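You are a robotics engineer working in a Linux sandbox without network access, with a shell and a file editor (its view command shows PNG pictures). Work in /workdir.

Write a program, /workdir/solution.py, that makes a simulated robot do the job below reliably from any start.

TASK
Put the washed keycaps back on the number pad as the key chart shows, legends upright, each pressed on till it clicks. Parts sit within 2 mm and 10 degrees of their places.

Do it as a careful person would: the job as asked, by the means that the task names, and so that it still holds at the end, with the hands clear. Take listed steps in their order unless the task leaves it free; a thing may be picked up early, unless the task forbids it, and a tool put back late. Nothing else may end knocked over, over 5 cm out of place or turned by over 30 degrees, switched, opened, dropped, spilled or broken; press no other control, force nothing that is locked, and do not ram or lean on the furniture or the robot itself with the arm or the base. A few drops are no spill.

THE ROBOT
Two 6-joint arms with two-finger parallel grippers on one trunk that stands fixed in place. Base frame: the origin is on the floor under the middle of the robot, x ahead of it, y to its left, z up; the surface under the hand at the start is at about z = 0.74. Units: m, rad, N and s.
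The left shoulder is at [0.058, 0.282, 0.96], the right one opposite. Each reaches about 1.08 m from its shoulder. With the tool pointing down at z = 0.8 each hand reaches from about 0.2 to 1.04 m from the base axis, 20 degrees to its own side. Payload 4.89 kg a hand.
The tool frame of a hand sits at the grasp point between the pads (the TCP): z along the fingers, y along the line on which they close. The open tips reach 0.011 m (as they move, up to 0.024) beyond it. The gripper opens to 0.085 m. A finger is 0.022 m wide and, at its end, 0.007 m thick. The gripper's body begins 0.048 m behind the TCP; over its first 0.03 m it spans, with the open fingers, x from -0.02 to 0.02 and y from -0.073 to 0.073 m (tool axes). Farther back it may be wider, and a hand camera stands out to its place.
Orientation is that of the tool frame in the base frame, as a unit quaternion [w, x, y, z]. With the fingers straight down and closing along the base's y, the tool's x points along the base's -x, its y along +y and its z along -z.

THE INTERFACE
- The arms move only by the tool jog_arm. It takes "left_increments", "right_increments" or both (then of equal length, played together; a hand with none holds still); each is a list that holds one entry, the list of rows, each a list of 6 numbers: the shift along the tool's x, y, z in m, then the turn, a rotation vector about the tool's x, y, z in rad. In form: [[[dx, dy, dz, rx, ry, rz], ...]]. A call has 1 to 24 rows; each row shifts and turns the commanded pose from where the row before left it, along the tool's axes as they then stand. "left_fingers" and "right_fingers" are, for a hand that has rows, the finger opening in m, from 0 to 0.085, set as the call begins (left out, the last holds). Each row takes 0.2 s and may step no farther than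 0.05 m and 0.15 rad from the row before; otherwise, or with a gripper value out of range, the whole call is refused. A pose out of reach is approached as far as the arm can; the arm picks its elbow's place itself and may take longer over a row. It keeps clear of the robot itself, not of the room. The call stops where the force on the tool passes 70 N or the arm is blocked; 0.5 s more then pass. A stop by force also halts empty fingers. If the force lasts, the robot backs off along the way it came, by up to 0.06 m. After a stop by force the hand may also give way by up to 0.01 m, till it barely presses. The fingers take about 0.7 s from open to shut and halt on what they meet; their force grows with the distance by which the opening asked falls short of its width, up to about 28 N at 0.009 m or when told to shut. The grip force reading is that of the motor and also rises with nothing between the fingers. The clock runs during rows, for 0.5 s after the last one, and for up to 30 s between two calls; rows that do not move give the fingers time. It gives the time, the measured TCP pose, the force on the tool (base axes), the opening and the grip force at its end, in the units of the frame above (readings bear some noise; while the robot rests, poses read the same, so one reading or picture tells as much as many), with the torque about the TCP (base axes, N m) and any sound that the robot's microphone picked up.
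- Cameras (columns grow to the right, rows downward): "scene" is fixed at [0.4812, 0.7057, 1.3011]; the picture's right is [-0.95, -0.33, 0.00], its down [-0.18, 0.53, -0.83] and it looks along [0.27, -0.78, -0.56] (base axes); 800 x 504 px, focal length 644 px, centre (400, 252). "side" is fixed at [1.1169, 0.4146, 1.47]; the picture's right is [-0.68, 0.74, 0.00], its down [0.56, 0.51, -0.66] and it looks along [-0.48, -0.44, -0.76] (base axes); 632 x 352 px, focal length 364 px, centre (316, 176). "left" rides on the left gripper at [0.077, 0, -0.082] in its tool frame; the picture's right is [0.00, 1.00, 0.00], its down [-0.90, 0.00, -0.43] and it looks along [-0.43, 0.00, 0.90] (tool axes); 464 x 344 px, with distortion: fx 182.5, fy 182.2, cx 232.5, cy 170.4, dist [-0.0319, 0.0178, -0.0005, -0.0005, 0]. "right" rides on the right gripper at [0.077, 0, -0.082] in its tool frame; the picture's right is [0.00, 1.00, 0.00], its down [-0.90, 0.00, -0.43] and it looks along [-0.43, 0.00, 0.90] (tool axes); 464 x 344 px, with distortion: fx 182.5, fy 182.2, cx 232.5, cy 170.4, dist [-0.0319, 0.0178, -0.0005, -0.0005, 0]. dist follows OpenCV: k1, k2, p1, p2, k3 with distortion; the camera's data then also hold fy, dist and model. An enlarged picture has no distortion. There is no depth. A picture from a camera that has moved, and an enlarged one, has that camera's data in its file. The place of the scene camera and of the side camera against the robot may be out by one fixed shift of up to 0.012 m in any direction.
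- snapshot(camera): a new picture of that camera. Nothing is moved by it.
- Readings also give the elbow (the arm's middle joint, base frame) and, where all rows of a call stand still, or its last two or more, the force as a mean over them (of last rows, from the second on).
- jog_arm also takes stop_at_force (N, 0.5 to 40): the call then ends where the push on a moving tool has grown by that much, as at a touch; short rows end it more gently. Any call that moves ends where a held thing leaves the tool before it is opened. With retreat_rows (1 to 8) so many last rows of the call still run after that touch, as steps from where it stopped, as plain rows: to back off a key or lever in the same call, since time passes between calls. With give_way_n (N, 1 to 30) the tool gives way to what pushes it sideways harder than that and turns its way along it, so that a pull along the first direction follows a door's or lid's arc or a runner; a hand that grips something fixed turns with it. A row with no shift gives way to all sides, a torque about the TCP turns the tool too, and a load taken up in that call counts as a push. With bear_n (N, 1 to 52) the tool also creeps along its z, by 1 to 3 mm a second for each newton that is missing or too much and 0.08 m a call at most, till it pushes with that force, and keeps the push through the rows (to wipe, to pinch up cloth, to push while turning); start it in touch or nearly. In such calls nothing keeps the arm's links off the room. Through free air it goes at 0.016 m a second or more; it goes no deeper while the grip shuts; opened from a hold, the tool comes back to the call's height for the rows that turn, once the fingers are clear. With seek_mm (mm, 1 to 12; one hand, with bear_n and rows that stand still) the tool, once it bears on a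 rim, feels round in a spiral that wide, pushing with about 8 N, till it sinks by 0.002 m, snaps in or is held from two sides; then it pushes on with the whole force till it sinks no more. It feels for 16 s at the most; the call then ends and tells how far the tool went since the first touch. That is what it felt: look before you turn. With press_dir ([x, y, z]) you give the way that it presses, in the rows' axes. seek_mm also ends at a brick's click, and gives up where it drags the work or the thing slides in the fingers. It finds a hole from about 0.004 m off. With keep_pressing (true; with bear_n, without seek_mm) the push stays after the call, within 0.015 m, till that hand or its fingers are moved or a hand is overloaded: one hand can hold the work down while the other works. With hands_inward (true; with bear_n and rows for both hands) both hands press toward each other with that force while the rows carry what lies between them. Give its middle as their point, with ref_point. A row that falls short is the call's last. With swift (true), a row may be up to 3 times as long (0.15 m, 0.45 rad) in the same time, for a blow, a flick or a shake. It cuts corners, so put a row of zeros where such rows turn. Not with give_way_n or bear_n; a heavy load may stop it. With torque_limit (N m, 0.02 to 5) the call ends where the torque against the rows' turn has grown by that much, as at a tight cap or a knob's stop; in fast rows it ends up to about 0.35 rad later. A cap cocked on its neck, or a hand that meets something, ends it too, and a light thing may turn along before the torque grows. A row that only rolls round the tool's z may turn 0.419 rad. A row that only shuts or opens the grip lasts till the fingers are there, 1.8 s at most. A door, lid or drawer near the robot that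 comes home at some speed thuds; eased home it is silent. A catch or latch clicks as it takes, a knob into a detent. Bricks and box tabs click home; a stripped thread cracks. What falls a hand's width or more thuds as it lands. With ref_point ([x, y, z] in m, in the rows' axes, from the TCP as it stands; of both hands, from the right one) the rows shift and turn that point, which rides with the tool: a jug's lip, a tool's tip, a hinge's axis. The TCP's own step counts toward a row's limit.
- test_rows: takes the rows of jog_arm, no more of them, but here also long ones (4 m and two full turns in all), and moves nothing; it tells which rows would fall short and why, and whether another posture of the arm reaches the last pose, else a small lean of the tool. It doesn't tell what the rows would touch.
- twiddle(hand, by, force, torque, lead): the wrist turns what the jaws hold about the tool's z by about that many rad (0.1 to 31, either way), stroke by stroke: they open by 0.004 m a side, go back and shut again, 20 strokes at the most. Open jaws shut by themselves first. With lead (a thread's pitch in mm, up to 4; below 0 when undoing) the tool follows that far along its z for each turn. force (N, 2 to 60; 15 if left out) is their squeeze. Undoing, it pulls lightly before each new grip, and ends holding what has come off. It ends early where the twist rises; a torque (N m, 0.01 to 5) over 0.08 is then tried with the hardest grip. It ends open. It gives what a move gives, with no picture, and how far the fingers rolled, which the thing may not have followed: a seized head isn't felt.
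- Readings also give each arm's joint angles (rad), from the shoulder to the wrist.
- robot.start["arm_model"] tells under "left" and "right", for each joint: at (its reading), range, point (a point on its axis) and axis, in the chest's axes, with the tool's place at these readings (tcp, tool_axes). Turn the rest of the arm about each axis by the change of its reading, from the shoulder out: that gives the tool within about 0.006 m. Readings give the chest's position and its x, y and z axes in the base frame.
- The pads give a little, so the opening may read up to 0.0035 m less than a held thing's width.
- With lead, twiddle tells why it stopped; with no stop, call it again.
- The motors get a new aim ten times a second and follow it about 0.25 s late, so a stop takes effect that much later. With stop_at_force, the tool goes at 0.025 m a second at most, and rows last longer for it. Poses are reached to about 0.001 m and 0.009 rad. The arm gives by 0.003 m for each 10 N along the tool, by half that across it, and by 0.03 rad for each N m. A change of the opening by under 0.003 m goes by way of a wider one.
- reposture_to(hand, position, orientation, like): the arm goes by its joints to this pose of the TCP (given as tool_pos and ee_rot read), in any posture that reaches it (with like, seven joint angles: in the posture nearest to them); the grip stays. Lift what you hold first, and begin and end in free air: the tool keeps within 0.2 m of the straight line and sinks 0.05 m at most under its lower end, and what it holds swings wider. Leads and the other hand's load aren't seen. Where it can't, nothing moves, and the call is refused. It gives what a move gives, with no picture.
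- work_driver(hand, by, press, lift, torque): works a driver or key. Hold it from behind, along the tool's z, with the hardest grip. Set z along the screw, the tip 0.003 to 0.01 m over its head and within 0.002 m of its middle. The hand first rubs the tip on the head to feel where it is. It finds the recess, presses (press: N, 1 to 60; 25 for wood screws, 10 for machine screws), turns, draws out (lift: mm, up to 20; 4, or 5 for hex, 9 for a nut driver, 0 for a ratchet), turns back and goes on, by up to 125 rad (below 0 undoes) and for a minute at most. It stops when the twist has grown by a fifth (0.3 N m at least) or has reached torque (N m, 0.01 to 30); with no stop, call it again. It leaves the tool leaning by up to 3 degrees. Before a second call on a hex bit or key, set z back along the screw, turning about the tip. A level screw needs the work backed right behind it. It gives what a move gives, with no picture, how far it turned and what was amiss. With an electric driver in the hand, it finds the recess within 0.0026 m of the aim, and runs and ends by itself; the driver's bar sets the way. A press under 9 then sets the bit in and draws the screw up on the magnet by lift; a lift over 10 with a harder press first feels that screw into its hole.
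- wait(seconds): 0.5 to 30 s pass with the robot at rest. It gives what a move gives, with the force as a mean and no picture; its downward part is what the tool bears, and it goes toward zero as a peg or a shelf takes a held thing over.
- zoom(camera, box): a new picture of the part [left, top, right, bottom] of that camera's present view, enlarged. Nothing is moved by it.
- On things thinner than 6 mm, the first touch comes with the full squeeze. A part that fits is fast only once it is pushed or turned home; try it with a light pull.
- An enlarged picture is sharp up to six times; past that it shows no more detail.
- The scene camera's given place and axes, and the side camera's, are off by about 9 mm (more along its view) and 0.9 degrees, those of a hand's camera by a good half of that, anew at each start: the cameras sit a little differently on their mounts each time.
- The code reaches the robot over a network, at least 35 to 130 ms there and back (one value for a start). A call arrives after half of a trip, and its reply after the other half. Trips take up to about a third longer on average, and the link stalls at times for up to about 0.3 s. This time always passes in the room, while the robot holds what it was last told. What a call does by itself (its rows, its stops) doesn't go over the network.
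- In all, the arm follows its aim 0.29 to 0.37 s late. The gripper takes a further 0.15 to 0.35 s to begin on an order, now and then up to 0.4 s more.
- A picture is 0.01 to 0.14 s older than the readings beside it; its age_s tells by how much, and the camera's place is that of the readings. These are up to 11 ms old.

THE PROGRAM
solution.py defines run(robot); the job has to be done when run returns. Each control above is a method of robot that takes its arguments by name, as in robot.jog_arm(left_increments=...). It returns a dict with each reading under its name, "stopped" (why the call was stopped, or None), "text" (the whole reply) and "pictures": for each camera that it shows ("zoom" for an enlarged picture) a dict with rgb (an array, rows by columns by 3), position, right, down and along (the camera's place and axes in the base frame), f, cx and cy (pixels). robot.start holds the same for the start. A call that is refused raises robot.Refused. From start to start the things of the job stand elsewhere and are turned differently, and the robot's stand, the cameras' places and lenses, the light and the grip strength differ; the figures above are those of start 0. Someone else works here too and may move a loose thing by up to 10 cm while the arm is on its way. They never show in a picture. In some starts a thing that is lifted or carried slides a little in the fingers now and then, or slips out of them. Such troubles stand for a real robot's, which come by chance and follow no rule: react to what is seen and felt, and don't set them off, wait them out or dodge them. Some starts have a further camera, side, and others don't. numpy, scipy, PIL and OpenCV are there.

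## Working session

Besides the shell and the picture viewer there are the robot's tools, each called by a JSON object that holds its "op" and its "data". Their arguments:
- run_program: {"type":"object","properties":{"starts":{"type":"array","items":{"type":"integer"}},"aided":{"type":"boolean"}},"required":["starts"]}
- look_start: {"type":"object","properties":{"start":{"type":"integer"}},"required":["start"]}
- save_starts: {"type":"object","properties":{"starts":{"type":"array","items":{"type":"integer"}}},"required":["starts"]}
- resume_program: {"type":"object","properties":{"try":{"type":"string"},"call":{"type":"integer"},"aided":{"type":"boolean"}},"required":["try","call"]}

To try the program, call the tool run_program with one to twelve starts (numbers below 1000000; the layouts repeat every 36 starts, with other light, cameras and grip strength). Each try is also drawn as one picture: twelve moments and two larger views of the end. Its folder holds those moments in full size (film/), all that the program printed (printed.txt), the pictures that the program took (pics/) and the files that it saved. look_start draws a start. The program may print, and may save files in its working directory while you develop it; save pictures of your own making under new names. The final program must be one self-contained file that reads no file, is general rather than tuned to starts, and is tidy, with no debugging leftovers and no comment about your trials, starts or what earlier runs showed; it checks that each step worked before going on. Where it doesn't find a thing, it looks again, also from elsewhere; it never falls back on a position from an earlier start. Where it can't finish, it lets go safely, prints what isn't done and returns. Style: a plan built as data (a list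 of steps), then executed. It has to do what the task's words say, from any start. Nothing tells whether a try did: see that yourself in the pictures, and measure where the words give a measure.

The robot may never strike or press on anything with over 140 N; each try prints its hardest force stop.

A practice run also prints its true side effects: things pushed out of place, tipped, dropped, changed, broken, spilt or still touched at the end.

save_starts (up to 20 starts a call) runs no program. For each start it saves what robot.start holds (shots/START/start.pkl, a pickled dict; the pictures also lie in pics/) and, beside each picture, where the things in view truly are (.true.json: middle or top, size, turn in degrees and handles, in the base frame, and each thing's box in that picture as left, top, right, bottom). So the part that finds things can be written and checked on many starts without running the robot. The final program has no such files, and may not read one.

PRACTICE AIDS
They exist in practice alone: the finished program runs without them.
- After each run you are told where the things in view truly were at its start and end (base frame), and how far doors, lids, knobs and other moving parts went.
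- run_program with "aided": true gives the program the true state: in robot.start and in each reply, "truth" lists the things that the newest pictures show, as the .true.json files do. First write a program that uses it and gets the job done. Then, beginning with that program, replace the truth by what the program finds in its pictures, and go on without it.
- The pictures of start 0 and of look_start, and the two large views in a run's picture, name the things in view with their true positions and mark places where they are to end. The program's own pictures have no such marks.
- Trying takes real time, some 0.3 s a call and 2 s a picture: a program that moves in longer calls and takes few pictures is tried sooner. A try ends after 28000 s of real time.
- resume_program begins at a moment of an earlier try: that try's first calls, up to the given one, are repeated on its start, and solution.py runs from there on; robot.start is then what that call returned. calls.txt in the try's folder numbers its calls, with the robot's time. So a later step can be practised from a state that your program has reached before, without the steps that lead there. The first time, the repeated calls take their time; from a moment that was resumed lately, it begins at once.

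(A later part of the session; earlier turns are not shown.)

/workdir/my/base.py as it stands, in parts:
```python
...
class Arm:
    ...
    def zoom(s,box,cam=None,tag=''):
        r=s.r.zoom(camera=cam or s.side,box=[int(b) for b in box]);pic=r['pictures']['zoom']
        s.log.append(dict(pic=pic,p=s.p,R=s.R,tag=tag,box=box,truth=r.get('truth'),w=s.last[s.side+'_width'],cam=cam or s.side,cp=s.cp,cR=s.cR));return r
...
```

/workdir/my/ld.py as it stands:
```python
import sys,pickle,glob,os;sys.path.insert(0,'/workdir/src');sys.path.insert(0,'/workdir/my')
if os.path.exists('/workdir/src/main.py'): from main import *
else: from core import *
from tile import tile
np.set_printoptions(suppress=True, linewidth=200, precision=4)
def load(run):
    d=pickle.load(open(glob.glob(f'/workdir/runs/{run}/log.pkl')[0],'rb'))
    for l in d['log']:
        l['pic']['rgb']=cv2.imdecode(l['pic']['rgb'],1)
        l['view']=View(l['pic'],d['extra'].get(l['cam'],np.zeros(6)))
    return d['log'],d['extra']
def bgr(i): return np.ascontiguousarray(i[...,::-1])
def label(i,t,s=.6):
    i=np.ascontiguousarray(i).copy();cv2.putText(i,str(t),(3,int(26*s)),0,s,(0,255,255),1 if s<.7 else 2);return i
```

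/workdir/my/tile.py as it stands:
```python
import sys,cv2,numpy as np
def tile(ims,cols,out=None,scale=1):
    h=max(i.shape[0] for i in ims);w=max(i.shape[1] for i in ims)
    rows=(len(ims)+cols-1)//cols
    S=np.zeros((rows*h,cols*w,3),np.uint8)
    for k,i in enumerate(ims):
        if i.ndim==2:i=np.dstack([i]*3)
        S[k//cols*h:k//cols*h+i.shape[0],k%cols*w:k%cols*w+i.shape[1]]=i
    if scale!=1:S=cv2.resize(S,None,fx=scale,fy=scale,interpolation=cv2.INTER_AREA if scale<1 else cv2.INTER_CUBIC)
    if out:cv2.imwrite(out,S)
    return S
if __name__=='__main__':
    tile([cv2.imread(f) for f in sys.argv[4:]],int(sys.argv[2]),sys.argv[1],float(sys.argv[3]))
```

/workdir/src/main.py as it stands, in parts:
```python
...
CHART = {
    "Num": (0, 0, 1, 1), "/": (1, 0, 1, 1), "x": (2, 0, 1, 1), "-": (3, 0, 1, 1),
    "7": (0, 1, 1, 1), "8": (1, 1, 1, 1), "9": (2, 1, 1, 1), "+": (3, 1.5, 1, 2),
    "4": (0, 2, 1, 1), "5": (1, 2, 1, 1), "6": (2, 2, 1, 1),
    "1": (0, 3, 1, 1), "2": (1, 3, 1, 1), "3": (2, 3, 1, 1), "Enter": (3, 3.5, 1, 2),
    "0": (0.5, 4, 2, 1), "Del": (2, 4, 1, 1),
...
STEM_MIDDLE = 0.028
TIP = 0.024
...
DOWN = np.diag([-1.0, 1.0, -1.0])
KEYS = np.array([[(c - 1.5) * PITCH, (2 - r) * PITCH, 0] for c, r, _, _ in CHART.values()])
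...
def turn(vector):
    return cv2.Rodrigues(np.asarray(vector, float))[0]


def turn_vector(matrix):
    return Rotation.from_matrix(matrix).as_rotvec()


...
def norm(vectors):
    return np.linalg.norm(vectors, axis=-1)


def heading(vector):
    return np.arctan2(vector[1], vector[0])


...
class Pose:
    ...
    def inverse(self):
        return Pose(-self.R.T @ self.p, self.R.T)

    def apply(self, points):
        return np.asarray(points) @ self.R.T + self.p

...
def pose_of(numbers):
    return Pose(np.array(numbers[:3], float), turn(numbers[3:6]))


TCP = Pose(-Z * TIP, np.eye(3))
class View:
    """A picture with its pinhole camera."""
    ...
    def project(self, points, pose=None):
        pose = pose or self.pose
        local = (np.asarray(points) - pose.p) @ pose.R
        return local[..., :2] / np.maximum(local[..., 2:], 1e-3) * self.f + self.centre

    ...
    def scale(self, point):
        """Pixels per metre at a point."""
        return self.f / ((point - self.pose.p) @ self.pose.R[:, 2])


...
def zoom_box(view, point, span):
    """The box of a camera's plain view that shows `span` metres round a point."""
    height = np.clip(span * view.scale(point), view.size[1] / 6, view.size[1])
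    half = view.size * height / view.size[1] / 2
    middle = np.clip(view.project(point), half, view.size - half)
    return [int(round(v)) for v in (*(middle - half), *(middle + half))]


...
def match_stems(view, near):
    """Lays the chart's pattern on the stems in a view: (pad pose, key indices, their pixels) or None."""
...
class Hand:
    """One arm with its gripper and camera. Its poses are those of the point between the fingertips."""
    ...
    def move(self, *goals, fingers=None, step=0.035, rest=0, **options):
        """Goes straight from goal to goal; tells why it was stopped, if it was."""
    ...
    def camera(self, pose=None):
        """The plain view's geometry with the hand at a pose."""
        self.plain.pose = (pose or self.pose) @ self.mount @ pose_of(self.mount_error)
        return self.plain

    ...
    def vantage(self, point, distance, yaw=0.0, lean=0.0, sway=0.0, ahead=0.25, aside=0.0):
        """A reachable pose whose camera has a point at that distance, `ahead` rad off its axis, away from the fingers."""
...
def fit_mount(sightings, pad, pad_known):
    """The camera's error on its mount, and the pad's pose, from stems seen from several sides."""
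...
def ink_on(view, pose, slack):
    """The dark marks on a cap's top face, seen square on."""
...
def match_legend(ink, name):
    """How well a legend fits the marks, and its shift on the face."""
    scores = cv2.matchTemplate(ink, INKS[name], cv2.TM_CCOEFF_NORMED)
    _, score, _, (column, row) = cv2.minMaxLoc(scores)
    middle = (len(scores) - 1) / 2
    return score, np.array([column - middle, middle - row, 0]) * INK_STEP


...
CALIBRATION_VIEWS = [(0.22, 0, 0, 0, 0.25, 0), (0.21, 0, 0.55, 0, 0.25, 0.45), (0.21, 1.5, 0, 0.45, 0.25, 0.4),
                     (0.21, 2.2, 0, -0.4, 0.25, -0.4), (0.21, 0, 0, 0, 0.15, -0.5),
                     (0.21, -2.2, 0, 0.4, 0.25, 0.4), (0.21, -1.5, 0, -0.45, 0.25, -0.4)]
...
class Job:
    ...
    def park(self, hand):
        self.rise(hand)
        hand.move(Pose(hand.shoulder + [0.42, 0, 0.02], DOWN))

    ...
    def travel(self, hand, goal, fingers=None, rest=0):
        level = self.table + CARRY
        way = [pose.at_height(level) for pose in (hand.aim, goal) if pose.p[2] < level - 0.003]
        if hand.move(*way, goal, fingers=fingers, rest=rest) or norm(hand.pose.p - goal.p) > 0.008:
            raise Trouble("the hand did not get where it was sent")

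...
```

```bash
cd /workdir && cut -c1-330 runs/009_start0/printed.txt | head -24
```

```text
/workdir/runs/009_start0 True ['stopped', 'text', 'clock', 'left_tool_pos', 'left_ee_rot', 'left_force', 'left_moment', 'left_width', 'left_finger_force', 'left_joint angles', 'left_elbow', 'right_tool_pos', 'right_ee_rot', 'right_force', 'right_moment', 'right_width', 'right_finger_force', 'right_joint angles', 'right_elbow', "
0 cap off [ 0.97 -0.47 -3.4 ] open + 0.007 w 0.0157 0.0224 F [-0.4  0.4 -0.7] ([0.859, 0.118, 0.776], -90.0, 0) -> ([0.858, 0.119, 0.772], -92.0, 0) 
1 cap off [-0.43 -1.1  -3.2 ] open + 0.002 w 0.0157 0.0173 F [0.2 0.2 0.5] ([0.858, 0.118, 0.777], -90.0, 0) -> ([0.858, 0.119, 0.772], -91.0, 0) 
2 cap off [ 1.27  1.3  -2.  ] open + 0.007 w 0.0154 0.0221 F [ 0.  -0.2 -0.5] ([0.86, 0.12, 0.776], -90.0, 0) -> ([0.858, 0.119, 0.772], -90.0, 0) 
3 cap off [ 0.87  1.   -2.7 ] open + 0.002 w 0.0156 0.0173 F [ 0.5 -0.3 -0.2] ([0.859, 0.12, 0.776], -90.0, 0) -> ([0.858, 0.119, 0.772], -93.0, 0) 
4 cap off [ 0.67  1.   -2.5 ] open + 0.007 w 0.0155 0.022 F [-0.5 -0.3  0. ] ([0.859, 0.12, 0.776], -89.0, 0) -> ([0.858, 0.119, 0.772], -89.0, 0) 
5 cap off [ 0.87 -1.9  -1.6 ] open + 0.002 w 0.0158 0.017 F [ 0.3 -0.7 -0.6] ([0.859, 0.117, 0.777], -89.0, 0) -> ([0.858, 0.119, 0.772], -92.0, 0) 
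6 cap off [ 0.97 -1.5  -1.3 ] open + 0.007 w 0.0152 0.0221 F [-0.2  0.4  0.1] ([0.859, 0.117, 0.776], -90.0, 2) -> ([0.858, 0.119, 0.772], -91.0, 0) 
7 cap off [ 0.47 -1.2  -2.2 ] open + 0.002 w 0.0156 0.017 F [ 0.3 -0.6  0.1] ([0.859, 0.118, 0.777], -89.0, 0) -> ([0.858, 0.119, 0.772], -89.0, 0) 
8 cap off [ 1.17  0.3  -1.2 ] open + 0.007 w 0.0151 0.0217 F [-0.1 -0.4  0.9] ([0.859, 0.119, 0.776], -91.0, 0) -> ([0.858, 0.118, 0.772], -90.0, 0) 
9 cap off [-0.13  0.2  -1.5 ] open + 0.002 w 0.0151 0.0173 F [0.2 0.1 0.5] ([0.858, 0.118, 0.776], -90.0, 0) -> ([0.858, 0.118, 0.772], -90.0, 0) 
10 cap off [-1.53 -0.7  -0.5 ] open + 0.007 w 0.0154 0.022 F [0.1 0.2 0.2] ([0.857, 0.118, 0.777], -90.0, 0) -> ([0.858, 0.119, 0.772], -90.0, 0) 
11 cap off [ 0.67  0.8  -0.6 ] open + 0.002 w 0.0154 0.0172 F [-1.  -0.3 -0.2] ([0.859, 0.12, 0.777], -90.0, 0) -> ([0.858, 0.119, 0.772], -91.0, 0) 
12 cap off [ 0.27 -0.2  -0.9 ] open + 0.007 w 0.0151 0.0221 F [-0.2  0.7 -0.5] ([0.858, 0.118, 0.776], -89.0, 0) -> ([0.858, 0.119, 0.772], -90.0, 0) 
13 cap off [ 1.97  1.63 -0.3 ] open + 0.002 w 0.0151 0.0168 F [0.9 0.4 0.3] ([0.86, 0.12, 0.776], -90.0, 0) -> ([0.858, 0.118, 0.772], -88.0, 0) 
14 cap off [ 1.03  1.   -0.4 ] open + 0.007 w 0.015 0.0221 F [ 0.3  0.5 -0.2] ([0.859, 0.119, 0.776], -89.0, 0) -> ([0.858, 0.118, 0.772], -89.0, 0) 
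15 cap off [1.23 0.6  0.4 ] open + 0.002 w 0.0148 0.0169 F [-0.2  0.   0. ] ([0.859, 0.119, 0.776], -90.0, 0) -> ([0.858, 0.119, 0.772], -90.0, 0) 
16 cap off [-0.47 -0.2   0.1 ] open + 0.007 w 0.0152 0.0217 F [ 0.2  0.9 -0.2] ([0.857, 0.118, 0.776], -90.0, 4) -> ([0.858, 0.119, 0.772], -90.0, 0) 
17 cap off [ 0.63 -0.8   0.2 ] open + 0.002 w 0.0152 0.0167 F [-0.3 -0.5  0.3] ([0.859, 0.118, 0.777], -90.0, 0) -> ([0.858, 0.119, 0.772], -90.0, 0) 
18 cap off [0.73 1.7  0.6 ] open + 0.007 w 0.0146 0.0215 F [0.8 0.6 0.8] ([0.859, 0.121, 0.776], -90.0, 3) -> ([0.858, 0.119, 0.772], -91.0, 0) 
19 cap off [ 2.23 -0.6   0.8 ] open + 0.002 w 0.0151 0.0165 F [ 0.5 -0.5  0.4] ([0.86, 0.118, 0.776], -91.0, 3) -> ([0.858, 0.119, 0.772], -90.0, 0) 
20 cap off [ 0.3 -0.3 -1.2] open + 0.007 w 0.0151 0.0222 F [0.3 0.7 0. ] ([0.858, 0.118, 0.774], -90.0, 3) -> ([0.858, 0.119, 0.772], -90.0, 0) 
21 cap off [-0.1  0.1 -4.8] open + 0.002 w 0.0155 0.0175 F [ 0.5  0.  -0.5] ([0.858, 0.119, 0.777], -90.0, 0) -> ([0.858, 0.119, 0.772], -90.0, 0) 
22 cap off [-0.8  1.8 -4.1] open + 0.007 w 0.0154 0.0223 F [-0.3  0.  -0.2] ([0.857, 0.12, 0.776], -90.0, 0) -> ([0.858, 0.119, 0.772], -89.0, 0) 
```

```bash
cd /workdir && cat > src/exp3.py <<'EOF'


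import pickle, os, time
np.set_printoptions(suppress=True, linewidth=200, precision=2)
def run(robot):
    now = robot.start
    class R:
        start = pickle.load(open('/workdir/shots/0/start.pkl', 'rb'))
        def __getattr__(s, n): return getattr(robot, n)
    hand = Hand(R(), 'left'); hand.reading = now; hand.aim = hand.pose
    hand.move(Pose(hand.aim.p + [-0.1, 0, 0.03], turn(Z * np.pi / 4) @ DOWN), rest=2)
    def go(row, n=24, times=3, **k):
        for _ in range(times):
            a = hand.pose @ TCP
            hand.reading = robot.jog_arm(left_increments=[[row] * n], **k)
            c = a.inverse() @ hand.pose @ TCP
            print(row, n, 'moved', c.p * 1e3, turn_vector(c.R) * 1e3, hand.reading['left_tool_pos'], hand.reading['left_ee_rot'])
    go([0, 0, -0.00004, 0, 0, 0])
    go([0.00006, 0, 0, 0, 0, 0])
    go([0, 0, 0, 0, 0, 0.00014])
    go([0, 0, 0, 0, 0, 0.0004])
    go([0, 0, 0.0003, 0, 0, 0], 1, 8)
    go([0.0003, 0, 0, 0, 0, 0], 1, 8)
    go([-0.0003, 0, 0, 0, 0, 0], 1, 8)
    go([0, 0, 0, 0, 0, 0], 1, 3)
    go([0.01, 0, 0, 0, 0, 0], 1, 4)
    go([0, 0, 0, 0, 0, 0], 1, 2)
    print(hand.reading['text'])
EOF
cat src/main.py src/exp3.py > solution.py
```

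```text
(no output)
```

{"op": "resume_program", "data": {"try": "008_start0", "call": 72, "aided": true}}

```text
start 0: the program ran to its end; ended at 210 s after 46 calls; force stops 0; side effects: np key num is still touched; picture: runs/010_start0/film.png
truly, at the start (base frame, m): num lock keycap middle [0.717, -0.088, 0.746], turned 136.0 degrees; divide keycap middle [0.686, 0.257, 0.746], turned -179.0 degrees; times keycap middle [0.869, -0.073, 0.746], turned -175.0 degrees; minus keycap middle [0.767, 0.261, 0.746], turned -158.0 degrees; one keycap middle [0.729, 0.314, 0.746], turned 148.0 degrees; two keycap middle [0.769, 0.313, 0.746], turned -112.0 degrees; three keycap middle [0.799, -0.022, 0.746], turned 136.0 degrees; four keycap middle [0.683, -0.015, 0.746], turned 127.0 degrees; five keycap middle [0.879, -0.172, 0.746], turned 39.0 degrees; six keycap middle [0.687, 0.044, 0.746], turned 92.0 degrees; seven keycap middle [0.94, 0.039, 0.746], turned 52.0 degrees; eight keycap middle [0.722, 0.096, 0.746], turned -39.0 degrees; nine keycap middle [0.651, -0.059, 0.746], turned -58.0 degrees; plus keycap middle [0.632, 0.289, 0.746], turned 49.0 degrees; enter keycap middle [0.708, 0.149, 0.746], turned 118.0 degrees; zero keycap middle [0.766, 0.196, 0.746], turned 56.0 degrees
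truly, at the end (base frame, m): num lock keycap middle [0.725, 0.086, 0.826], turned -137.0 degrees; divide keycap middle [0.686, 0.257, 0.746], turned -179.0 degrees; times keycap middle [0.869, -0.073, 0.746], turned -175.0 degrees; minus keycap middle [0.767, 0.261, 0.746], turned -158.0 degrees; one keycap middle [0.729, 0.314, 0.746], turned 148.0 degrees; two keycap middle [0.769, 0.313, 0.746], turned -112.0 degrees; three keycap middle [0.799, -0.022, 0.746], turned 136.0 degrees; four keycap middle [0.683, -0.015, 0.746], turned 127.0 degrees; five keycap middle [0.879, -0.172, 0.746], turned 39.0 degrees; six keycap middle [0.687, 0.044, 0.746], turned 92.0 degrees; seven keycap middle [0.94, 0.039, 0.746], turned 52.0 degrees; eight keycap middle [0.722, 0.096, 0.746], turned -39.0 degrees; nine keycap middle [0.651, -0.059, 0.746], turned -58.0 degrees; plus keycap middle [0.632, 0.289, 0.746], turned 49.0 degrees; enter keycap middle [0.708, 0.149, 0.746], turned 118.0 degrees; zero keycap middle [0.766, 0.196, 0.746], turned 56.0 degrees
09] [0.002, -0.364, 0.931, -0.001]
[-0.0003, 0, 0, 0, 0, 0] 1 moved [-0.  0.  0.] [0. 0. 0.] [0.7526, 0.1117, 0.8509] [0.002, -0.364, 0.931, -0.001]
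[-0.0003, 0, 0, 0, 0, 0] 1 moved [-1.26  0.33 -0.2 ] [0. 0. 0.] [0.7533, 0.1128, 0.8511] [0.002, -0.364, 0.931, -0.001]
[-0.0003, 0, 0, 0, 0, 0] 1 moved [ 0.28 -0.01 -0.  ] [0. 0. 0.] [0.7531, 0.1126, 0.8511] [0.002, -0.364, 0.931, -0.001]
[-0.0003, 0, 0, 0, 0, 0] 1 moved [-0.94 -0.6   0.3 ] [0. 0. 0.] [0.7542, 0.1128, 0.8508] [0.002, -0.364, 0.931, -0.001]
[-0.0003, 0, 0, 0, 0, 0] 1 moved [-0. -0. -0.] [0. 0. 0.] [0.7542, 0.1128, 0.8508] [0.002, -0.364, 0.931, -0.001]
[0, 0, 0, 0, 0, 0] 1 moved [-0. -0. -0.] [0. 0. 0.] [0.7542, 0.1128, 0.8508] [0.002, -0.364, 0.931, -0.001]
[0, 0, 0, 0, 0, 0] 1 moved [-0. -0. -0.] [0. 0. 0.] [0.7542, 0.1128, 0.8508] [0.002, -0.364, 0.931, -0.001]
[0, 0, 0, 0, 0, 0] 1 moved [-0. -0. -0.] [0. 0. 0.] [0.7542, 0.1128, 0.8508] [0.002, -0.364, 0.931, -0.001]
[0.01, 0, 0, 0, 0, 0] 1 moved [10.13  0.23 -0.53] [0. 0. 0.] [0.7466, 0.1061, 0.8513] [0.002, -0.364, 0.931, -0.001]
[0.01, 0, 0, 0, 0, 0] 1 moved [ 9.83 -0.18 -0.13] [0. 0. 0.] [0.7395, 0.0993, 0.8514] [0.002, -0.364, 0.931, -0.001]
[0.01, 0, 0, 0, 0, 0] 1 moved [ 9.49  0.19 -0.23] [-0.   -0.   -1.86] [0.7324, 0.093, 0.8516] [0.002, -0.365, 0.931, -0.001]
[0.01, 0, 0, 0, 0, 0] 1 moved [10.4  -0.04  0.37] [0.   0.   1.86] [0.7248, 0.0859, 0.8512] [0.002, -0.364, 0.931, -0.001]
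[0, 0, 0, 0, 0, 0] 1 moved [-0.21  0.08  0.  ] [0. 0. 0.] [0.7249, 0.0861, 0.8512] [0.002, -0.364, 0.931, -0.001]
[0, 0, 0, 0, 0, 0] 1 moved [-0. -0. -0.] [0. 0. 0.] [0.7249, 0.0861, 0.8512] [0.002, -0.364, 0.931, -0.001]
clock: 209.9
left_tool_pos: [0.7249, 0.0861, 0.8512]
left_ee_rot: [0.002, -0.364, 0.931, -0.001]
left_force: [-0.4, 0.5, 0.0]
left_mean force: [0.03, -0.06, 0.08]
left_moment: [0.0, -0.01, 0.0]
left_width: 0.0157
left_finger_force: 28.2
left_joint angles: [0.284, 0.733, 0.0, 1.325, 2.059, 1.571, 1.03]
left_elbow: [0.3298, 0.3331, 1.2742]
right_tool_pos: [0.4825, -0.4199, 1.0027]
right_ee_rot: [0.002, -0.003, 1.0, -0.001]
right_force: [0.4, -0.6, -0.4]
right_mean force: [-0.06, -0.39, -0.11]
right_moment: [-0.06, 0.0, 0.01]
right_width: 0.0505
right_finger_force: 0.0
right_joint angles: [-0.323, -0.162, 0.0, 2.084, 1.927, 1.571, -0.328]
right_elbow: [-0.0059, -0.3937, 1.3808]
left joints allow a turn about the tool's z of: [4.014, -1.92]
chest position: [0.0001, 0.0, 0.9599]
chest axes: [[1.0, 0.0, 0.0], [0.0, 1.0, 0.0], [0.0, 0.0, 1.0]]
```

```bash
cd /workdir && head -45 runs/010_start0/printed.txt | cut -c1-150
```

```text
[0, 0, -4e-05, 0, 0, 0] 24 moved [-0.  -0.  -0.1] [0. 0. 0.] [0.7591, 0.1187, 0.8535] [0.002, -0.384, 0.923, -0.001]
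[0, 0, -4e-05, 0, 0, 0] 24 moved [-0.  0.  0.] [0. 0. 0.] [0.7591, 0.1187, 0.8535] [0.002, -0.384, 0.923, -0.001]
[0, 0, -4e-05, 0, 0, 0] 24 moved [-0.  0.  0.] [0. 0. 0.] [0.7591, 0.1187, 0.8535] [0.002, -0.384, 0.923, -0.001]
[6e-05, 0, 0, 0, 0, 0] 24 moved [ 2.76 -1.05  0.1 ] [0. 0. 0.] [0.7579, 0.116, 0.8534] [0.002, -0.384, 0.923, -0.001]
[6e-05, 0, 0, 0, 0, 0] 24 moved [ 2.12  0.29 -0.01] [0. 0. 0.] [0.7562, 0.1147, 0.8534] [0.002, -0.384, 0.923, -0.001]
[6e-05, 0, 0, 0, 0, 0] 24 moved [2.83 0.29 0.09] [0. 0. 0.] [0.754, 0.1129, 0.8533] [0.002, -0.384, 0.923, -0.001]
[0, 0, 0, 0, 0, 0.00014] 24 moved [-0.14 -0.   -0.1 ] [-0.76  1.86  8.92] [0.7541, 0.113, 0.8534] [0.001, -0.38, 0.925, -0.001]
[0, 0, 0, 0, 0, 0.00014] 24 moved [-0.  0. -0.] [0. 0. 0.] [0.7541, 0.113, 0.8534] [0.001, -0.38, 0.925, -0.001]
[0, 0, 0, 0, 0, 0.00014] 24 moved [-0.  -0.  -0.1] [ 0.76 -1.84  8.92] [0.7541, 0.113, 0.8535] [0.002, -0.376, 0.927, -0.001]
[0, 0, 0, 0, 0, 0.0004] 24 moved [-0. -0. -0.] [-0.74  1.87  8.16] [0.7541, 0.113, 0.8535] [0.001, -0.372, 0.928, -0.001]
[0, 0, 0, 0, 0, 0.0004] 24 moved [ 0. -0. -0.] [ 0.75 -1.84  8.91] [0.7541, 0.113, 0.8535] [0.002, -0.368, 0.93, -0.001]
[0, 0, 0, 0, 0, 0.0004] 24 moved [ 0.  0. -0.] [0.01 0.01 8.18] [0.7541, 0.113, 0.8535] [0.002, -0.364, 0.931, -0.001]
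[0, 0, 0.0003, 0, 0, 0] 1 moved [-0. -0.  0.] [0. 0. 0.] [0.7541, 0.113, 0.8535] [0.002, -0.364, 0.931, -0.001]
[0, 0, 0.0003, 0, 0, 0] 1 moved [-0. -0.  0.] [0. 0. 0.] [0.7541, 0.113, 0.8535] [0.002, -0.364, 0.931, -0.001]
[0, 0, 0.0003, 0, 0, 0] 1 moved [-0.   -0.14  0.9 ] [0. 0. 0.] [0.7542, 0.1129, 0.8526] [0.002, -0.364, 0.931, -0.001]
[0, 0, 0.0003, 0, 0, 0] 1 moved [ 0.07  0.07 -0.  ] [0. 0. 0.] [0.7541, 0.1129, 0.8526] [0.002, -0.364, 0.931, -0.001]
[0, 0, 0.0003, 0, 0, 0] 1 moved [-0. -0. -0.] [0. 0. 0.] [0.7541, 0.1129, 0.8526] [0.002, -0.364, 0.931, -0.001]
[0, 0, 0.0003, 0, 0, 0] 1 moved [-0.15 -0.27  1.1 ] [0. 0. 0.] [0.7544, 0.1128, 0.8515] [0.002, -0.364, 0.931, -0.001]
[0, 0, 0.0003, 0, 0, 0] 1 moved [-0.  -0.  -0.1] [0. 0. 0.] [0.7544, 0.1128, 0.8516] [0.002, -0.364, 0.931, -0.001]
[0, 0, 0.0003, 0, 0, 0] 1 moved [-0. -0. -0.] [0. 0. 0.] [0.7544, 0.1128, 0.8516] [0.002, -0.364, 0.931, -0.001]
[0.0003, 0, 0, 0, 0, 0] 1 moved [0.01 0.29 0.9 ] [0. 0. 0.] [0.7542, 0.113, 0.8507] [0.002, -0.364, 0.931, -0.001]
[0.0003, 0, 0, 0, 0, 0] 1 moved [-0. -0.  0.] [0. 0. 0.] [0.7542, 0.113, 0.8507] [0.002, -0.364, 0.931, -0.001]
[0.0003, 0, 0, 0, 0, 0] 1 moved [ 0.94  0.46 -0.8 ] [0. 0. 0.] [0.7532, 0.1127, 0.8515] [0.002, -0.364, 0.931, -0.001]
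[0.0003, 0, 0, 0, 0, 0] 1 moved [-0. -0. -0.] [0. 0. 0.] [0.7532, 0.1127, 0.8515] [0.002, -0.364, 0.931, -0.001]
[0.0003, 0, 0, 0, 0, 0] 1 moved [-0. -0. -0.] [0. 0. 0.] [0.7532, 0.1127, 0.8515] [0.002, -0.364, 0.931, -0.001]
[0.0003, 0, 0, 0, 0, 0] 1 moved [ 1.26 -0.33  0.8 ] [0. 0. 0.] [0.7525, 0.1116, 0.8507] [0.002, -0.364, 0.931, -0.001]
[0.0003, 0, 0, 0, 0, 0] 1 moved [-0.14  0.   -0.2 ] [0. 0. 0.] [0.7526, 0.1117, 0.8509] [0.002, -0.364, 0.931, -0.001]
[0.0003, 0, 0, 0, 0, 0] 1 moved [-0.  0.  0.] [0. 0. 0.] [0.7526, 0.1117, 0.8509] [0.002, -0.364, 0.931, -0.001]
[-0.0003, 0, 0, 0, 0, 0] 1 moved [-0.  0.  0.] [0. 0. 0.] [0.7526, 0.1117, 0.8509] [0.002, -0.364, 0.931, -0.001]
[-0.0003, 0, 0, 0, 0, 0] 1 moved [-0.  0.  0.] [0. 0. 0.] [0.7526, 0.1117, 0.8509] [0.002, -0.364, 0.931, -0.001]
[-0.0003, 0, 0, 0, 0, 0] 1 moved [-0.  0.  0.] [0. 0. 0.] [0.7526, 0.1117, 0.8509] [0.002, -0.364, 0.931, -0.001]
[-0.0003, 0, 0, 0, 0, 0] 1 moved [-0.  0.  0.] [0. 0. 0.] [0.7526, 0.1117, 0.8509] [0.002, -0.364, 0.931, -0.001]
[-0.0003, 0, 0, 0, 0, 0] 1 moved [-1.26  0.33 -0.2 ] [0. 0. 0.] [0.7533, 0.1128, 0.8511] [0.002, -0.364, 0.931, -0.001]
[-0.0003, 0, 0, 0, 0, 0] 1 moved [ 0.28 -0.01 -0.  ] [0. 0. 0.] [0.7531, 0.1126, 0.8511] [0.002, -0.364, 0.931, -0.001]
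[-0.0003, 0, 0, 0, 0, 0] 1 moved [-0.94 -0.6   0.3 ] [0. 0. 0.] [0.7542, 0.1128, 0.8508] [0.002, -0.364, 0.931, -0.001]
[-0.0003, 0, 0, 0, 0, 0] 1 moved [-0. -0. -0.] [0. 0. 0.] [0.7542, 0.1128, 0.8508] [0.002, -0.364, 0.931, -0.001]
[0, 0, 0, 0, 0, 0] 1 moved [-0. -0. -0.] [0. 0. 0.] [0.7542, 0.1128, 0.8508] [0.002, -0.364, 0.931, -0.001]
[0, 0, 0, 0, 0, 0] 1 moved [-0. -0. -0.] [0. 0. 0.] [0.7542, 0.1128, 0.8508] [0.002, -0.364, 0.931, -0.001]
[0, 0, 0, 0, 0, 0] 1 moved [-0. -0. -0.] [0. 0. 0.] [0.7542, 0.1128, 0.8508] [0.002, -0.364, 0.931, -0.001]
[0.01, 0, 0, 0, 0, 0] 1 moved [10.13  0.23 -0.53] [0. 0. 0.] [0.7466, 0.1061, 0.8513] [0.002, -0.364, 0.931, -0.001]
[0.01, 0, 0, 0, 0, 0] 1 moved [ 9.83 -0.18 -0.13] [0. 0. 0.] [0.7395, 0.0993, 0.8514] [0.002, -0.364, 0.931, -0.001]
[0.01, 0, 0, 0, 0, 0] 1 moved [ 9.49  0.19 -0.23] [-0.   -0.   -1.86] [0.7324, 0.093, 0.8516] [0.002, -0.365, 0.931, -0.001]
[0.01, 0, 0, 0, 0, 0] 1 moved [10.4  -0.04  0.37] [0.   0.   1.86] [0.7248, 0.0859, 0.8512] [0.002, -0.364, 0.931, -0.001]
[0, 0, 0, 0, 0, 0] 1 moved [-0.21  0.08  0.  ] [0. 0. 0.] [0.7249, 0.0861, 0.8512] [0.002, -0.364, 0.931, -0.001]
[0, 0, 0, 0, 0, 0] 1 moved [-0. -0. -0.] [0. 0. 0.] [0.7249, 0.0861, 0.8512] [0.002, -0.364, 0.931, -0.001]
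```

```bash
cd /workdir && cat > my/cal2.py <<'EOF'
from ld import *
for run in sys.argv[1:]:
    L,ex=load(run)
    pad=Pose(*ex['pad'])
    for cam in ('left','right'):
        S=[]
        for l in L:
            if l['cam']==cam and 'calibrate' in l['stack']:
                v=View(l['pic']); m=match_stems(v,pad.p+Z*STEM_MIDDLE)
                if m: S.append((v,*m[1:])); r=l['reading']; v.r=r
        if not S: continue
        for known in (True,False):
            e,p,miss=fit_mount(S,pad,known)
            print(run,cam,known,e,p.p,round(heading(p.R[:,1]),4),round(miss,2))
            for v,k,px in S:
                d=v.project(p.apply(KEYS+Z*STEM_MIDDLE)[k],v.given@pose_of(e))-px
                w,*q=v.r[cam+'_ee_rot']; T=Pose(np.array(v.r[cam+'_tool_pos']),Rotation.from_quat([*q,w]).as_matrix())
                M=T.inverse()@v.given
                if not known: print('   ',len(k),d.mean(0).round(2),d.std(0).round(2),'px/mm',round(v.scale(p.p)/1e3,2),M.p*1e3,turn_vector(M.R))
EOF
python3 my/cal2.py 008_start0; python3 - <<'EOF'
import sys;sys.path.insert(0,'/workdir/my')
from ld import *
L,ex=load('008_start0')
print({k:v for k,v in L[3]['pic'].items() if k!='rgb'})
ims=[label(bgr(l['view'].rgb),l['n']) for l in L if 'calibrate' in l['stack']]
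cv2.imwrite('my/v2.png',tile(ims[:4]+ims[7:11],4))
EOF
```

```text
008_start0 left True [-0.0004 -0.0003 -0.0056  0.0061  0.0113 -0.0017] [0.8199 0.0902 0.7399] -0.0002 0.25
008_start0 left False [-0.0004 -0.0003 -0.0056  0.0061  0.0113 -0.0017] [0.8199 0.0902 0.7399] -0.0002 0.25
    17 [ 0.17 -0.2 ] [0.2  0.13] px/mm 2.57 [ 76.8185   0.2949 -82.2347] [-0.3482 -0.3479  1.5421]
    17 [0.24 0.16] [0.14 0.5 ] px/mm 2.65 [ 76.6039   0.3878 -81.4663] [-0.3473 -0.3492  1.5424]
    17 [ 0.19 -0.28] [0.08 0.31] px/mm 2.56 [ 76.3521  -0.3704 -82.1206] [-0.3496 -0.3475  1.5413]
    17 [-0.28 -0.42] [0.14 0.16] px/mm 2.46 [ 76.8967  -0.0979 -81.8273] [-0.3522 -0.3478  1.5419]
    17 [0.03 0.42] [0.17 0.1 ] px/mm 2.5 [ 76.8655   0.3053 -81.8766] [-0.3479 -0.3485  1.5427]
    17 [-0.58  0.26] [0.17 0.19] px/mm 2.46 [ 77.2977  -0.115  -81.9508] [-0.3476 -0.3502  1.54  ]
    17 [0.15 0.09] [0.21 0.23] px/mm 2.6 [ 76.4506  -0.3967 -82.0933] [-0.3482 -0.3479  1.5406]
008_start0 right True [-0.0006  0.0026  0.0061 -0.0142  0.0023  0.0037] [0.8199 0.0902 0.7399] -0.0002 0.6
008_start0 right False [-0.0005  0.0026  0.0065 -0.0118  0.0021  0.0046] [0.8195 0.0906 0.7391] -0.001 0.29
    17 [0.23 0.18] [0.13 0.27] px/mm 2.55 [ 77.1308   0.5379 -81.4675] [-0.3489 -0.3466  1.5429]
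    17 [ 0.1  -1.31] [0.29 0.31] px/mm 2.6 [ 76.4969   0.569  -81.569 ] [-0.3498 -0.3473  1.5437]
    17 [-0.27  0.87] [0.16 0.76] px/mm 2.59 [ 76.5718   0.0001 -81.2982] [-0.3508 -0.3479  1.5439]
    16 [ 0.14 -0.22] [0.21 0.17] px/mm 2.46 [ 76.5952  -0.1105 -81.4893] [-0.3519 -0.3506  1.5416]
    17 [-0.54  0.27] [0.19 0.23] px/mm 2.51 [ 76.928    0.6235 -81.07  ] [-0.3494 -0.3468  1.541 ]
    17 [0.08 0.17] [0.2 0.2] px/mm 2.47 [ 77.5631  -0.1138 -81.3225] [-0.3472 -0.3515  1.5421]
    17 [ 0.19 -0.2 ] [0.13 0.33] px/mm 2.6 [ 77.3723   0.1772 -81.7207] [-0.3471 -0.3506  1.5411]
{'position': array([ 0.8459, -0.0423,  0.9301]), 'right': array([-0.9442,  0.3067, -0.121 ]), 'down': array([0.1013, 0.6192, 0.7787]), 'along': array([ 0.3137,  0.7229, -0.6156]), 'f': 524.3, 'cx': 1.4, 'cy': 310.4, 'age_s': 0.019}
```

View /workdir/my/v2.png

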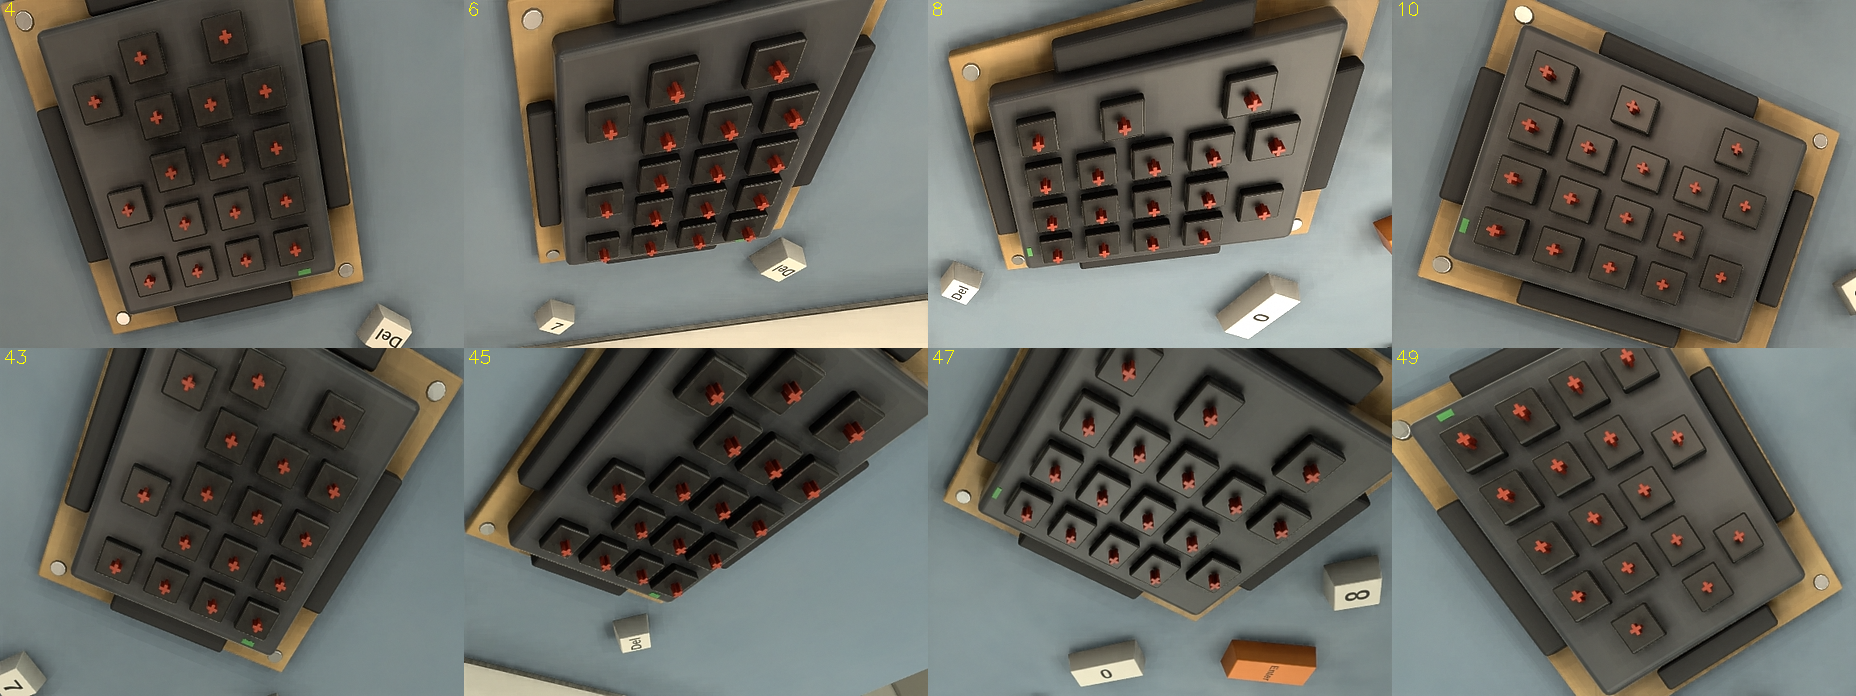

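```bash
cd /workdir && cat > my/cal3.py <<'EOF'
from ld import *
import main
old=main.stem_pixels
def new(view, near):
    rgb = view.rgb.astype(np.float32)
    red = rgb[..., 0] - 1.55 * rgb[..., 1:].max(-1) > 6
    _, labels, stats, middles = cv2.connectedComponentsWithStats(red.astype(np.uint8))
    area = stats[:, 4] / view.scale(near) ** 2
    whole = (stats[:, :2] > 1).all(1) & (stats[:, :2] + stats[:, 2:4] < view.size - 1).all(1)
    out=[]
    labels=cv2.dilate(labels.astype(np.float32),np.ones((3,3)))
    for i in np.flatnonzero(whole & (area > 5e-6) & (area < 45e-6)):
        r,c=np.nonzero(labels==i)
        b=rgb[r,c,0]
        w=np.clip(b/np.percentile(b,90)-TH,0,0.2)
        out.append([c@w/w.sum(),r@w/w.sum()])
    return np.array(out)
for run in sys.argv[1:]:
    L,ex=load(run)
    pad=Pose(*ex['pad'])
    for cam in ('left','right'):
      for fn,h,TH in ((old,0.028,0),(new,0.0305,0.6),(new,0.0305,0.7)):
        main.stem_pixels=fn; main.STEM_MIDDLE=h
        S=[]
        for l in L:
            if l['cam']==cam and 'calibrate' in l['stack']:
                v=View(l['pic']); m=match_stems(v,pad.p+Z*h)
                if m: S.append((v,*m[1:]))
        if not S: continue
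        e,p,miss=fit_mount(S,pad,False)
        B=[]
        for l in L:
            if l['cam']==cam and l['stack'][3:4]==['set_on_stem'] and 'check_hold' not in l['stack']:
                v=View(l['pic'],e)
                tp=np.array(l['reading'][cam+'_tool_pos']); w,*q=l['reading'][cam+'_ee_rot']; R=Rotation.from_quat([*q,w]).as_matrix()
                i=norm((p.apply(KEYS)-tp-R[:,2]*TIP)[:,:2]).argmin(); name=list(CHART)[i]
                seat=p@Pose(KEYS[i]+Z*0.038,np.eye(3))
                s,sh=match_legend(ink_on(v,seat,0.004),name)
                B.append(R.T@seat.R@sh*1e3)
        print(run,cam,h,TH,e,p.p,round(heading(p.R[:,1]),4),round(miss,2),len(B),np.mean(B,0).round(2) if B else '',np.std(B,0).round(2) if B else '')
EOF
python3 my/cal3.py 008_start0 007_start0 007_start11 007_start13
```

```text
008_start0 left 0.028 0 [-0.0004 -0.0003 -0.0056  0.0061  0.0113 -0.0017] [0.8199 0.0902 0.7399] -0.0002 0.25 13 [-0.75 -0.15  0.  ] [0.27 0.34 0.07]
008_start0 left 0.0305 0.6 [-0.0002 -0.0004 -0.0057  0.0057  0.0103 -0.0016] [0.8198 0.0903 0.7399] -0.001 0.26 13 [-0.8  -0.08 -0.  ] [0.29 0.38 0.08]
008_start0 left 0.0305 0.7 [-0.0004 -0.0004 -0.0057  0.0054  0.0109 -0.0015] [0.8198 0.0903 0.7399] -0.0009 0.22 13 [-0.75 -0.14 -0.  ] [0.31 0.39 0.08]
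008_start0 right 0.028 0 [-0.0005  0.0026  0.0065 -0.0118  0.0021  0.0046] [0.8195 0.0906 0.7391] -0.001 0.29 3 [-0.33  0.04 -0.  ] [0.21 0.26 0.  ]
008_start0 right 0.0305 0.6 [-0.0005  0.0025  0.0064 -0.0124  0.0022  0.0042] [0.8195 0.0906 0.7391] -0.0004 0.26 3 [-0.33  0.04 -0.  ] [0.21 0.26 0.  ]
008_start0 right 0.0305 0.7 [-0.0005  0.0026  0.0064 -0.0123  0.0022  0.0041] [0.8195 0.0906 0.7391] -0.0003 0.26 3 [-0.33  0.08 -0.  ] [0.21 0.21 0.  ]
```

```bash
cd /workdir && cat > src/exp4.py <<'EOF'


def _run(robot):
    job = Job(robot)
    job.pad = Pose(np.array([0.82, 0.09, 0.74]), turn(Z * -np.pi / 2))
    SPY.extra['pad'] = (job.pad.p, job.pad.R)
    for hand, other in (job.hands, job.hands[::-1]):
        job.park(other)
        middle = job.pad.p + Z * STEM_MIDDLE
        for angles in CALIBRATION_VIEWS + [(0.145, 0, 0, 0, 0.05, 0), (0.145, 1.8, 0, 0, 0.05, 0), (0.145, -1.8, 0, 0, 0.05, 0), (0.32, 0, 0, 0, 0.25, 0)]:
            pose = hand.vantage(middle, *angles)
            job.travel(hand, pose, fingers=0.085, rest=2)
            ps = [hand.pose]
            for i in range(2):
                hand.move(rest=1); ps.append(hand.pose)
            r = robot.zoom(camera=hand.side, box=zoom_box(hand.camera(), middle, 0.12))
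            print(angles, 'tip z %.3f' % hand.pose.p[2], [((p.p - ps[-1].p) * 1e3).round(1) for p in ps[:2]], ((ps[-1].p - pose.p) * 1e3).round(1))
    print(list(r), r['text'])
EOF
cat src/main.py src/dbg.py src/exp4.py > solution.py
```

```text
(no output)
```

{"op": "run_program", "data": {"starts": [0], "aided": true}}

```text
start 0: the program ran to its end; ended at 147 s after 92 calls; force stops 0; side effects: none; picture: runs/011_start0/film.png
truly, at the start (base frame, m): num lock keycap middle [0.717, -0.088, 0.746], turned 136.0 degrees; divide keycap middle [0.686, 0.257, 0.746], turned -179.0 degrees; times keycap middle [0.869, -0.073, 0.746], turned -175.0 degrees; minus keycap middle [0.767, 0.261, 0.746], turned -158.0 degrees; one keycap middle [0.729, 0.314, 0.746], turned 148.0 degrees; two keycap middle [0.769, 0.313, 0.746], turned -112.0 degrees; three keycap middle [0.799, -0.022, 0.746], turned 136.0 degrees; four keycap middle [0.683, -0.015, 0.746], turned 127.0 degrees; five keycap middle [0.879, -0.172, 0.746], turned 39.0 degrees; six keycap middle [0.687, 0.044, 0.746], turned 92.0 degrees; seven keycap middle [0.94, 0.039, 0.746], turned 52.0 degrees; eight keycap middle [0.722, 0.096, 0.746], turned -39.0 degrees; nine keycap middle [0.651, -0.059, 0.746], turned -58.0 degrees; plus keycap middle [0.632, 0.289, 0.746], turned 49.0 degrees; enter keycap middle [0.708, 0.149, 0.746], turned 118.0 degrees; zero keycap middle [0.766, 0.196, 0.746], turned 56.0 degrees
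truly, at the end (base frame, m): num lock keycap middle [0.717, -0.088, 0.746], turned 136.0 degrees; divide keycap middle [0.686, 0.257, 0.746], turned -179.0 degrees; times keycap middle [0.869, -0.073, 0.746], turned -175.0 degrees; minus keycap middle [0.767, 0.261, 0.746], turned -158.0 degrees; one keycap middle [0.729, 0.314, 0.746], turned 148.0 degrees; two keycap middle [0.769, 0.313, 0.746], turned -112.0 degrees; three keycap middle [0.799, -0.022, 0.746], turned 136.0 degrees; four keycap middle [0.683, -0.015, 0.746], turned 127.0 degrees; five keycap middle [0.879, -0.172, 0.746], turned 39.0 degrees; six keycap middle [0.687, 0.044, 0.746], turned 92.0 degrees; seven keycap middle [0.94, 0.039, 0.746], turned 52.0 degrees; eight keycap middle [0.722, 0.096, 0.746], turned -39.0 degrees; nine keycap middle [0.651, -0.059, 0.746], turned -58.0 degrees; plus keycap middle [0.632, 0.289, 0.746], turned 49.0 degrees; enter keycap middle [0.708, 0.149, 0.746], turned 118.0 degrees; zero keycap middle [0.766, 0.196, 0.746], turned 56.0 degrees
25, 0) tip z 0.878 [array([-0.1, -0.1, -0.2]), array([0., 0., 0.])] [ 0.9 -0.6 -0.4]
(0.21, 0, 0.55, 0, 0.25, 0.45) tip z 0.857 [array([ 0. , -0.1,  0.1]), array([0.1, 0. , 0. ])] [-0.   0.6 -0. ]
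(0.21, 1.5, 0, 0.45, 0.25, 0.4) tip z 0.866 [array([ 0. ,  0. , -0.1]), array([0., 0., 0.])] [-0.7 -0.4 -0. ]
(0.21, 2.2, 0, -0.4, 0.25, -0.4) tip z 0.852 [array([0., 0., 0.]), array([0., 0., 0.])] [-0.  -0.   0.2]
(0.21, 0, 0, 0, 0.15, -0.5) tip z 0.838 [array([ 0. , -0.1, -0.1]), array([0., 0., 0.])] [-0.   0.2  0. ]
(0.21, -2.2, 0, 0.4, 0.25, 0.4) tip z 0.851 [array([0., 0., 0.]), array([0., 0., 0.])] [ 0.8 -0.2 -0.3]
(0.21, -1.5, 0, -0.45, 0.25, -0.4) tip z 0.858 [array([ 0. ,  0.1, -0.1]), array([0.1, 0. , 0.1])] [ 0.7 -0.  -0.3]
(0.145, 0, 0, 0, 0.05, 0) tip z 0.795 [array([ 0. , -0.1,  0. ]), array([0., 0., 0.])] [ 0.2  0.6 -0.6]
(0.145, 1.8, 0, 0, 0.05, 0) tip z 0.795 [array([-0. ,  0.1, -0. ]), array([0., 0., 0.])] [ 0.2  0.2 -0.5]
(0.145, -1.8, 0, 0, 0.05, 0) tip z 0.796 [array([0.1, 0. , 0. ]), array([0., 0., 0.])] [ 0.4 -0.   0.1]
(0.32, 0, 0, 0, 0.25, 0) tip z 0.975 [array([ 0. , -0. ,  0.1]), array([ 0. , -0.1,  0. ])] [ 0.6 -0.3 -1. ]
(0.22, 0, 0, 0, 0.25, 0) tip z 0.882 [array([-0.1,  0.2, -0.1]), array([0. , 0.1, 0.1])] [ 0.  -1.2 -0.6]
(0.21, 0, 0.55, 0, 0.25, 0.45) tip z 0.857 [array([ 0. , -0.1,  0. ]), array([0., 0., 0.])] [-0.4 -1.1 -0.7]
(0.21, 1.5, 0, 0.45, 0.25, 0.4) tip z 0.876 [array([ 0. ,  0. , -0.1]), array([0., 0., 0.])] [-0.3 -0.4 -0.8]
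(0.21, 2.2, 0, -0.4, 0.25, -0.4) tip z 0.852 [array([0. , 0.1, 0.1]), array([ 0. ,  0. , -0.1])] [ 0.2 -0.5  0.4]
(0.21, 0, 0, 0, 0.15, -0.5) tip z 0.842 [array([0. , 0.1, 0. ]), array([0. , 0.1, 0. ])] [-0.1 -0.5 -0.4]
(0.21, -2.2, 0, 0.4, 0.25, 0.4) tip z 0.852 [array([ 0.1, -0.1,  0.1]), array([0., 0., 0.])] [ 0.8 -0.5 -0.2]
(0.21, -1.5, 0, -0.45, 0.25, -0.4) tip z 0.884 [array([ 0. ,  0.1, -0.1]), array([0., 0., 0.])] [-0.2  0.1 -0.6]
(0.145, 0, 0, 0, 0.05, 0) tip z 0.798 [array([ 0. ,  0. , -0.1]), array([0., 0., 0.])] [ 0.5  0.3 -0.2]
(0.145, 1.8, 0, 0, 0.05, 0) tip z 0.796 [array([0., 0., 0.]), array([0. , 0. , 0.1])] [-0.  -0.2 -0.1]
(0.145, -1.8, 0, 0, 0.05, 0) tip z 0.796 [array([ 0.1, -0. ,  0. ]), array([0.1, 0. , 0. ])] [-0.2  0.  -0.2]
(0.32, 0, 0, 0, 0.25, 0) tip z 0.976 [array([-0. ,  0. ,  0.1]), array([0., 0., 0.])] [-0.4  1.4 -0.1]
['stopped', 'text', '4.85 times; it has an f, cx and cy of its own', 'truth', 'pictures'] 4.85 times; it has an f, cx and cy of its own
real 127 cpu 1
```

```bash
cd /workdir && cat runs/011_start0/printed.txt | cut -c1-250; python3 my/cal2.py 011_start0
```

```text
(0.22, 0, 0, 0, 0.25, 0) tip z 0.878 [array([-0.1, -0.1, -0.2]), array([0., 0., 0.])] [ 0.9 -0.6 -0.4]
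(0.21, 0, 0.55, 0, 0.25, 0.45) tip z 0.857 [array([ 0. , -0.1,  0.1]), array([0.1, 0. , 0. ])] [-0.   0.6 -0. ]
(0.21, 1.5, 0, 0.45, 0.25, 0.4) tip z 0.866 [array([ 0. ,  0. , -0.1]), array([0., 0., 0.])] [-0.7 -0.4 -0. ]
(0.21, 2.2, 0, -0.4, 0.25, -0.4) tip z 0.852 [array([0., 0., 0.]), array([0., 0., 0.])] [-0.  -0.   0.2]
(0.21, 0, 0, 0, 0.15, -0.5) tip z 0.838 [array([ 0. , -0.1, -0.1]), array([0., 0., 0.])] [-0.   0.2  0. ]
(0.21, -2.2, 0, 0.4, 0.25, 0.4) tip z 0.851 [array([0., 0., 0.]), array([0., 0., 0.])] [ 0.8 -0.2 -0.3]
(0.21, -1.5, 0, -0.45, 0.25, -0.4) tip z 0.858 [array([ 0. ,  0.1, -0.1]), array([0.1, 0. , 0.1])] [ 0.7 -0.  -0.3]
(0.145, 0, 0, 0, 0.05, 0) tip z 0.795 [array([ 0. , -0.1,  0. ]), array([0., 0., 0.])] [ 0.2  0.6 -0.6]
(0.145, 1.8, 0, 0, 0.05, 0) tip z 0.795 [array([-0. ,  0.1, -0. ]), array([0., 0., 0.])] [ 0.2  0.2 -0.5]
(0.145, -1.8, 0, 0, 0.05, 0) tip z 0.796 [array([0.1, 0. , 0. ]), array([0., 0., 0.])] [ 0.4 -0.   0.1]
(0.32, 0, 0, 0, 0.25, 0) tip z 0.975 [array([ 0. , -0. ,  0.1]), array([ 0. , -0.1,  0. ])] [ 0.6 -0.3 -1. ]
(0.22, 0, 0, 0, 0.25, 0) tip z 0.882 [array([-0.1,  0.2, -0.1]), array([0. , 0.1, 0.1])] [ 0.  -1.2 -0.6]
(0.21, 0, 0.55, 0, 0.25, 0.45) tip z 0.857 [array([ 0. , -0.1,  0. ]), array([0., 0., 0.])] [-0.4 -1.1 -0.7]
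(0.21, 1.5, 0, 0.45, 0.25, 0.4) tip z 0.876 [array([ 0. ,  0. , -0.1]), array([0., 0., 0.])] [-0.3 -0.4 -0.8]
(0.21, 2.2, 0, -0.4, 0.25, -0.4) tip z 0.852 [array([0. , 0.1, 0.1]), array([ 0. ,  0. , -0.1])] [ 0.2 -0.5  0.4]
(0.21, 0, 0, 0, 0.15, -0.5) tip z 0.842 [array([0. , 0.1, 0. ]), array([0. , 0.1, 0. ])] [-0.1 -0.5 -0.4]
(0.21, -2.2, 0, 0.4, 0.25, 0.4) tip z 0.852 [array([ 0.1, -0.1,  0.1]), array([0., 0., 0.])] [ 0.8 -0.5 -0.2]
(0.21, -1.5, 0, -0.45, 0.25, -0.4) tip z 0.884 [array([ 0. ,  0.1, -0.1]), array([0., 0., 0.])] [-0.2  0.1 -0.6]
(0.145, 0, 0, 0, 0.05, 0) tip z 0.798 [array([ 0. ,  0. , -0.1]), array([0., 0., 0.])] [ 0.5  0.3 -0.2]
(0.145, 1.8, 0, 0, 0.05, 0) tip z 0.796 [array([0., 0., 0.]), array([0. , 0. , 0.1])] [-0.  -0.2 -0.1]
(0.145, -1.8, 0, 0, 0.05, 0) tip z 0.796 [array([ 0.1, -0. ,  0. ]), array([0.1, 0. , 0. ])] [-0.2  0.  -0.2]
(0.32, 0, 0, 0, 0.25, 0) tip z 0.976 [array([-0. ,  0. ,  0.1]), array([0., 0., 0.])] [-0.4  1.4 -0.1]
['stopped', 'text', '4.85 times; it has an f, cx and cy of its own', 'truth', 'pictures'] 4.85 times; it has an f, cx and cy of its own
real 127 cpu 1
```

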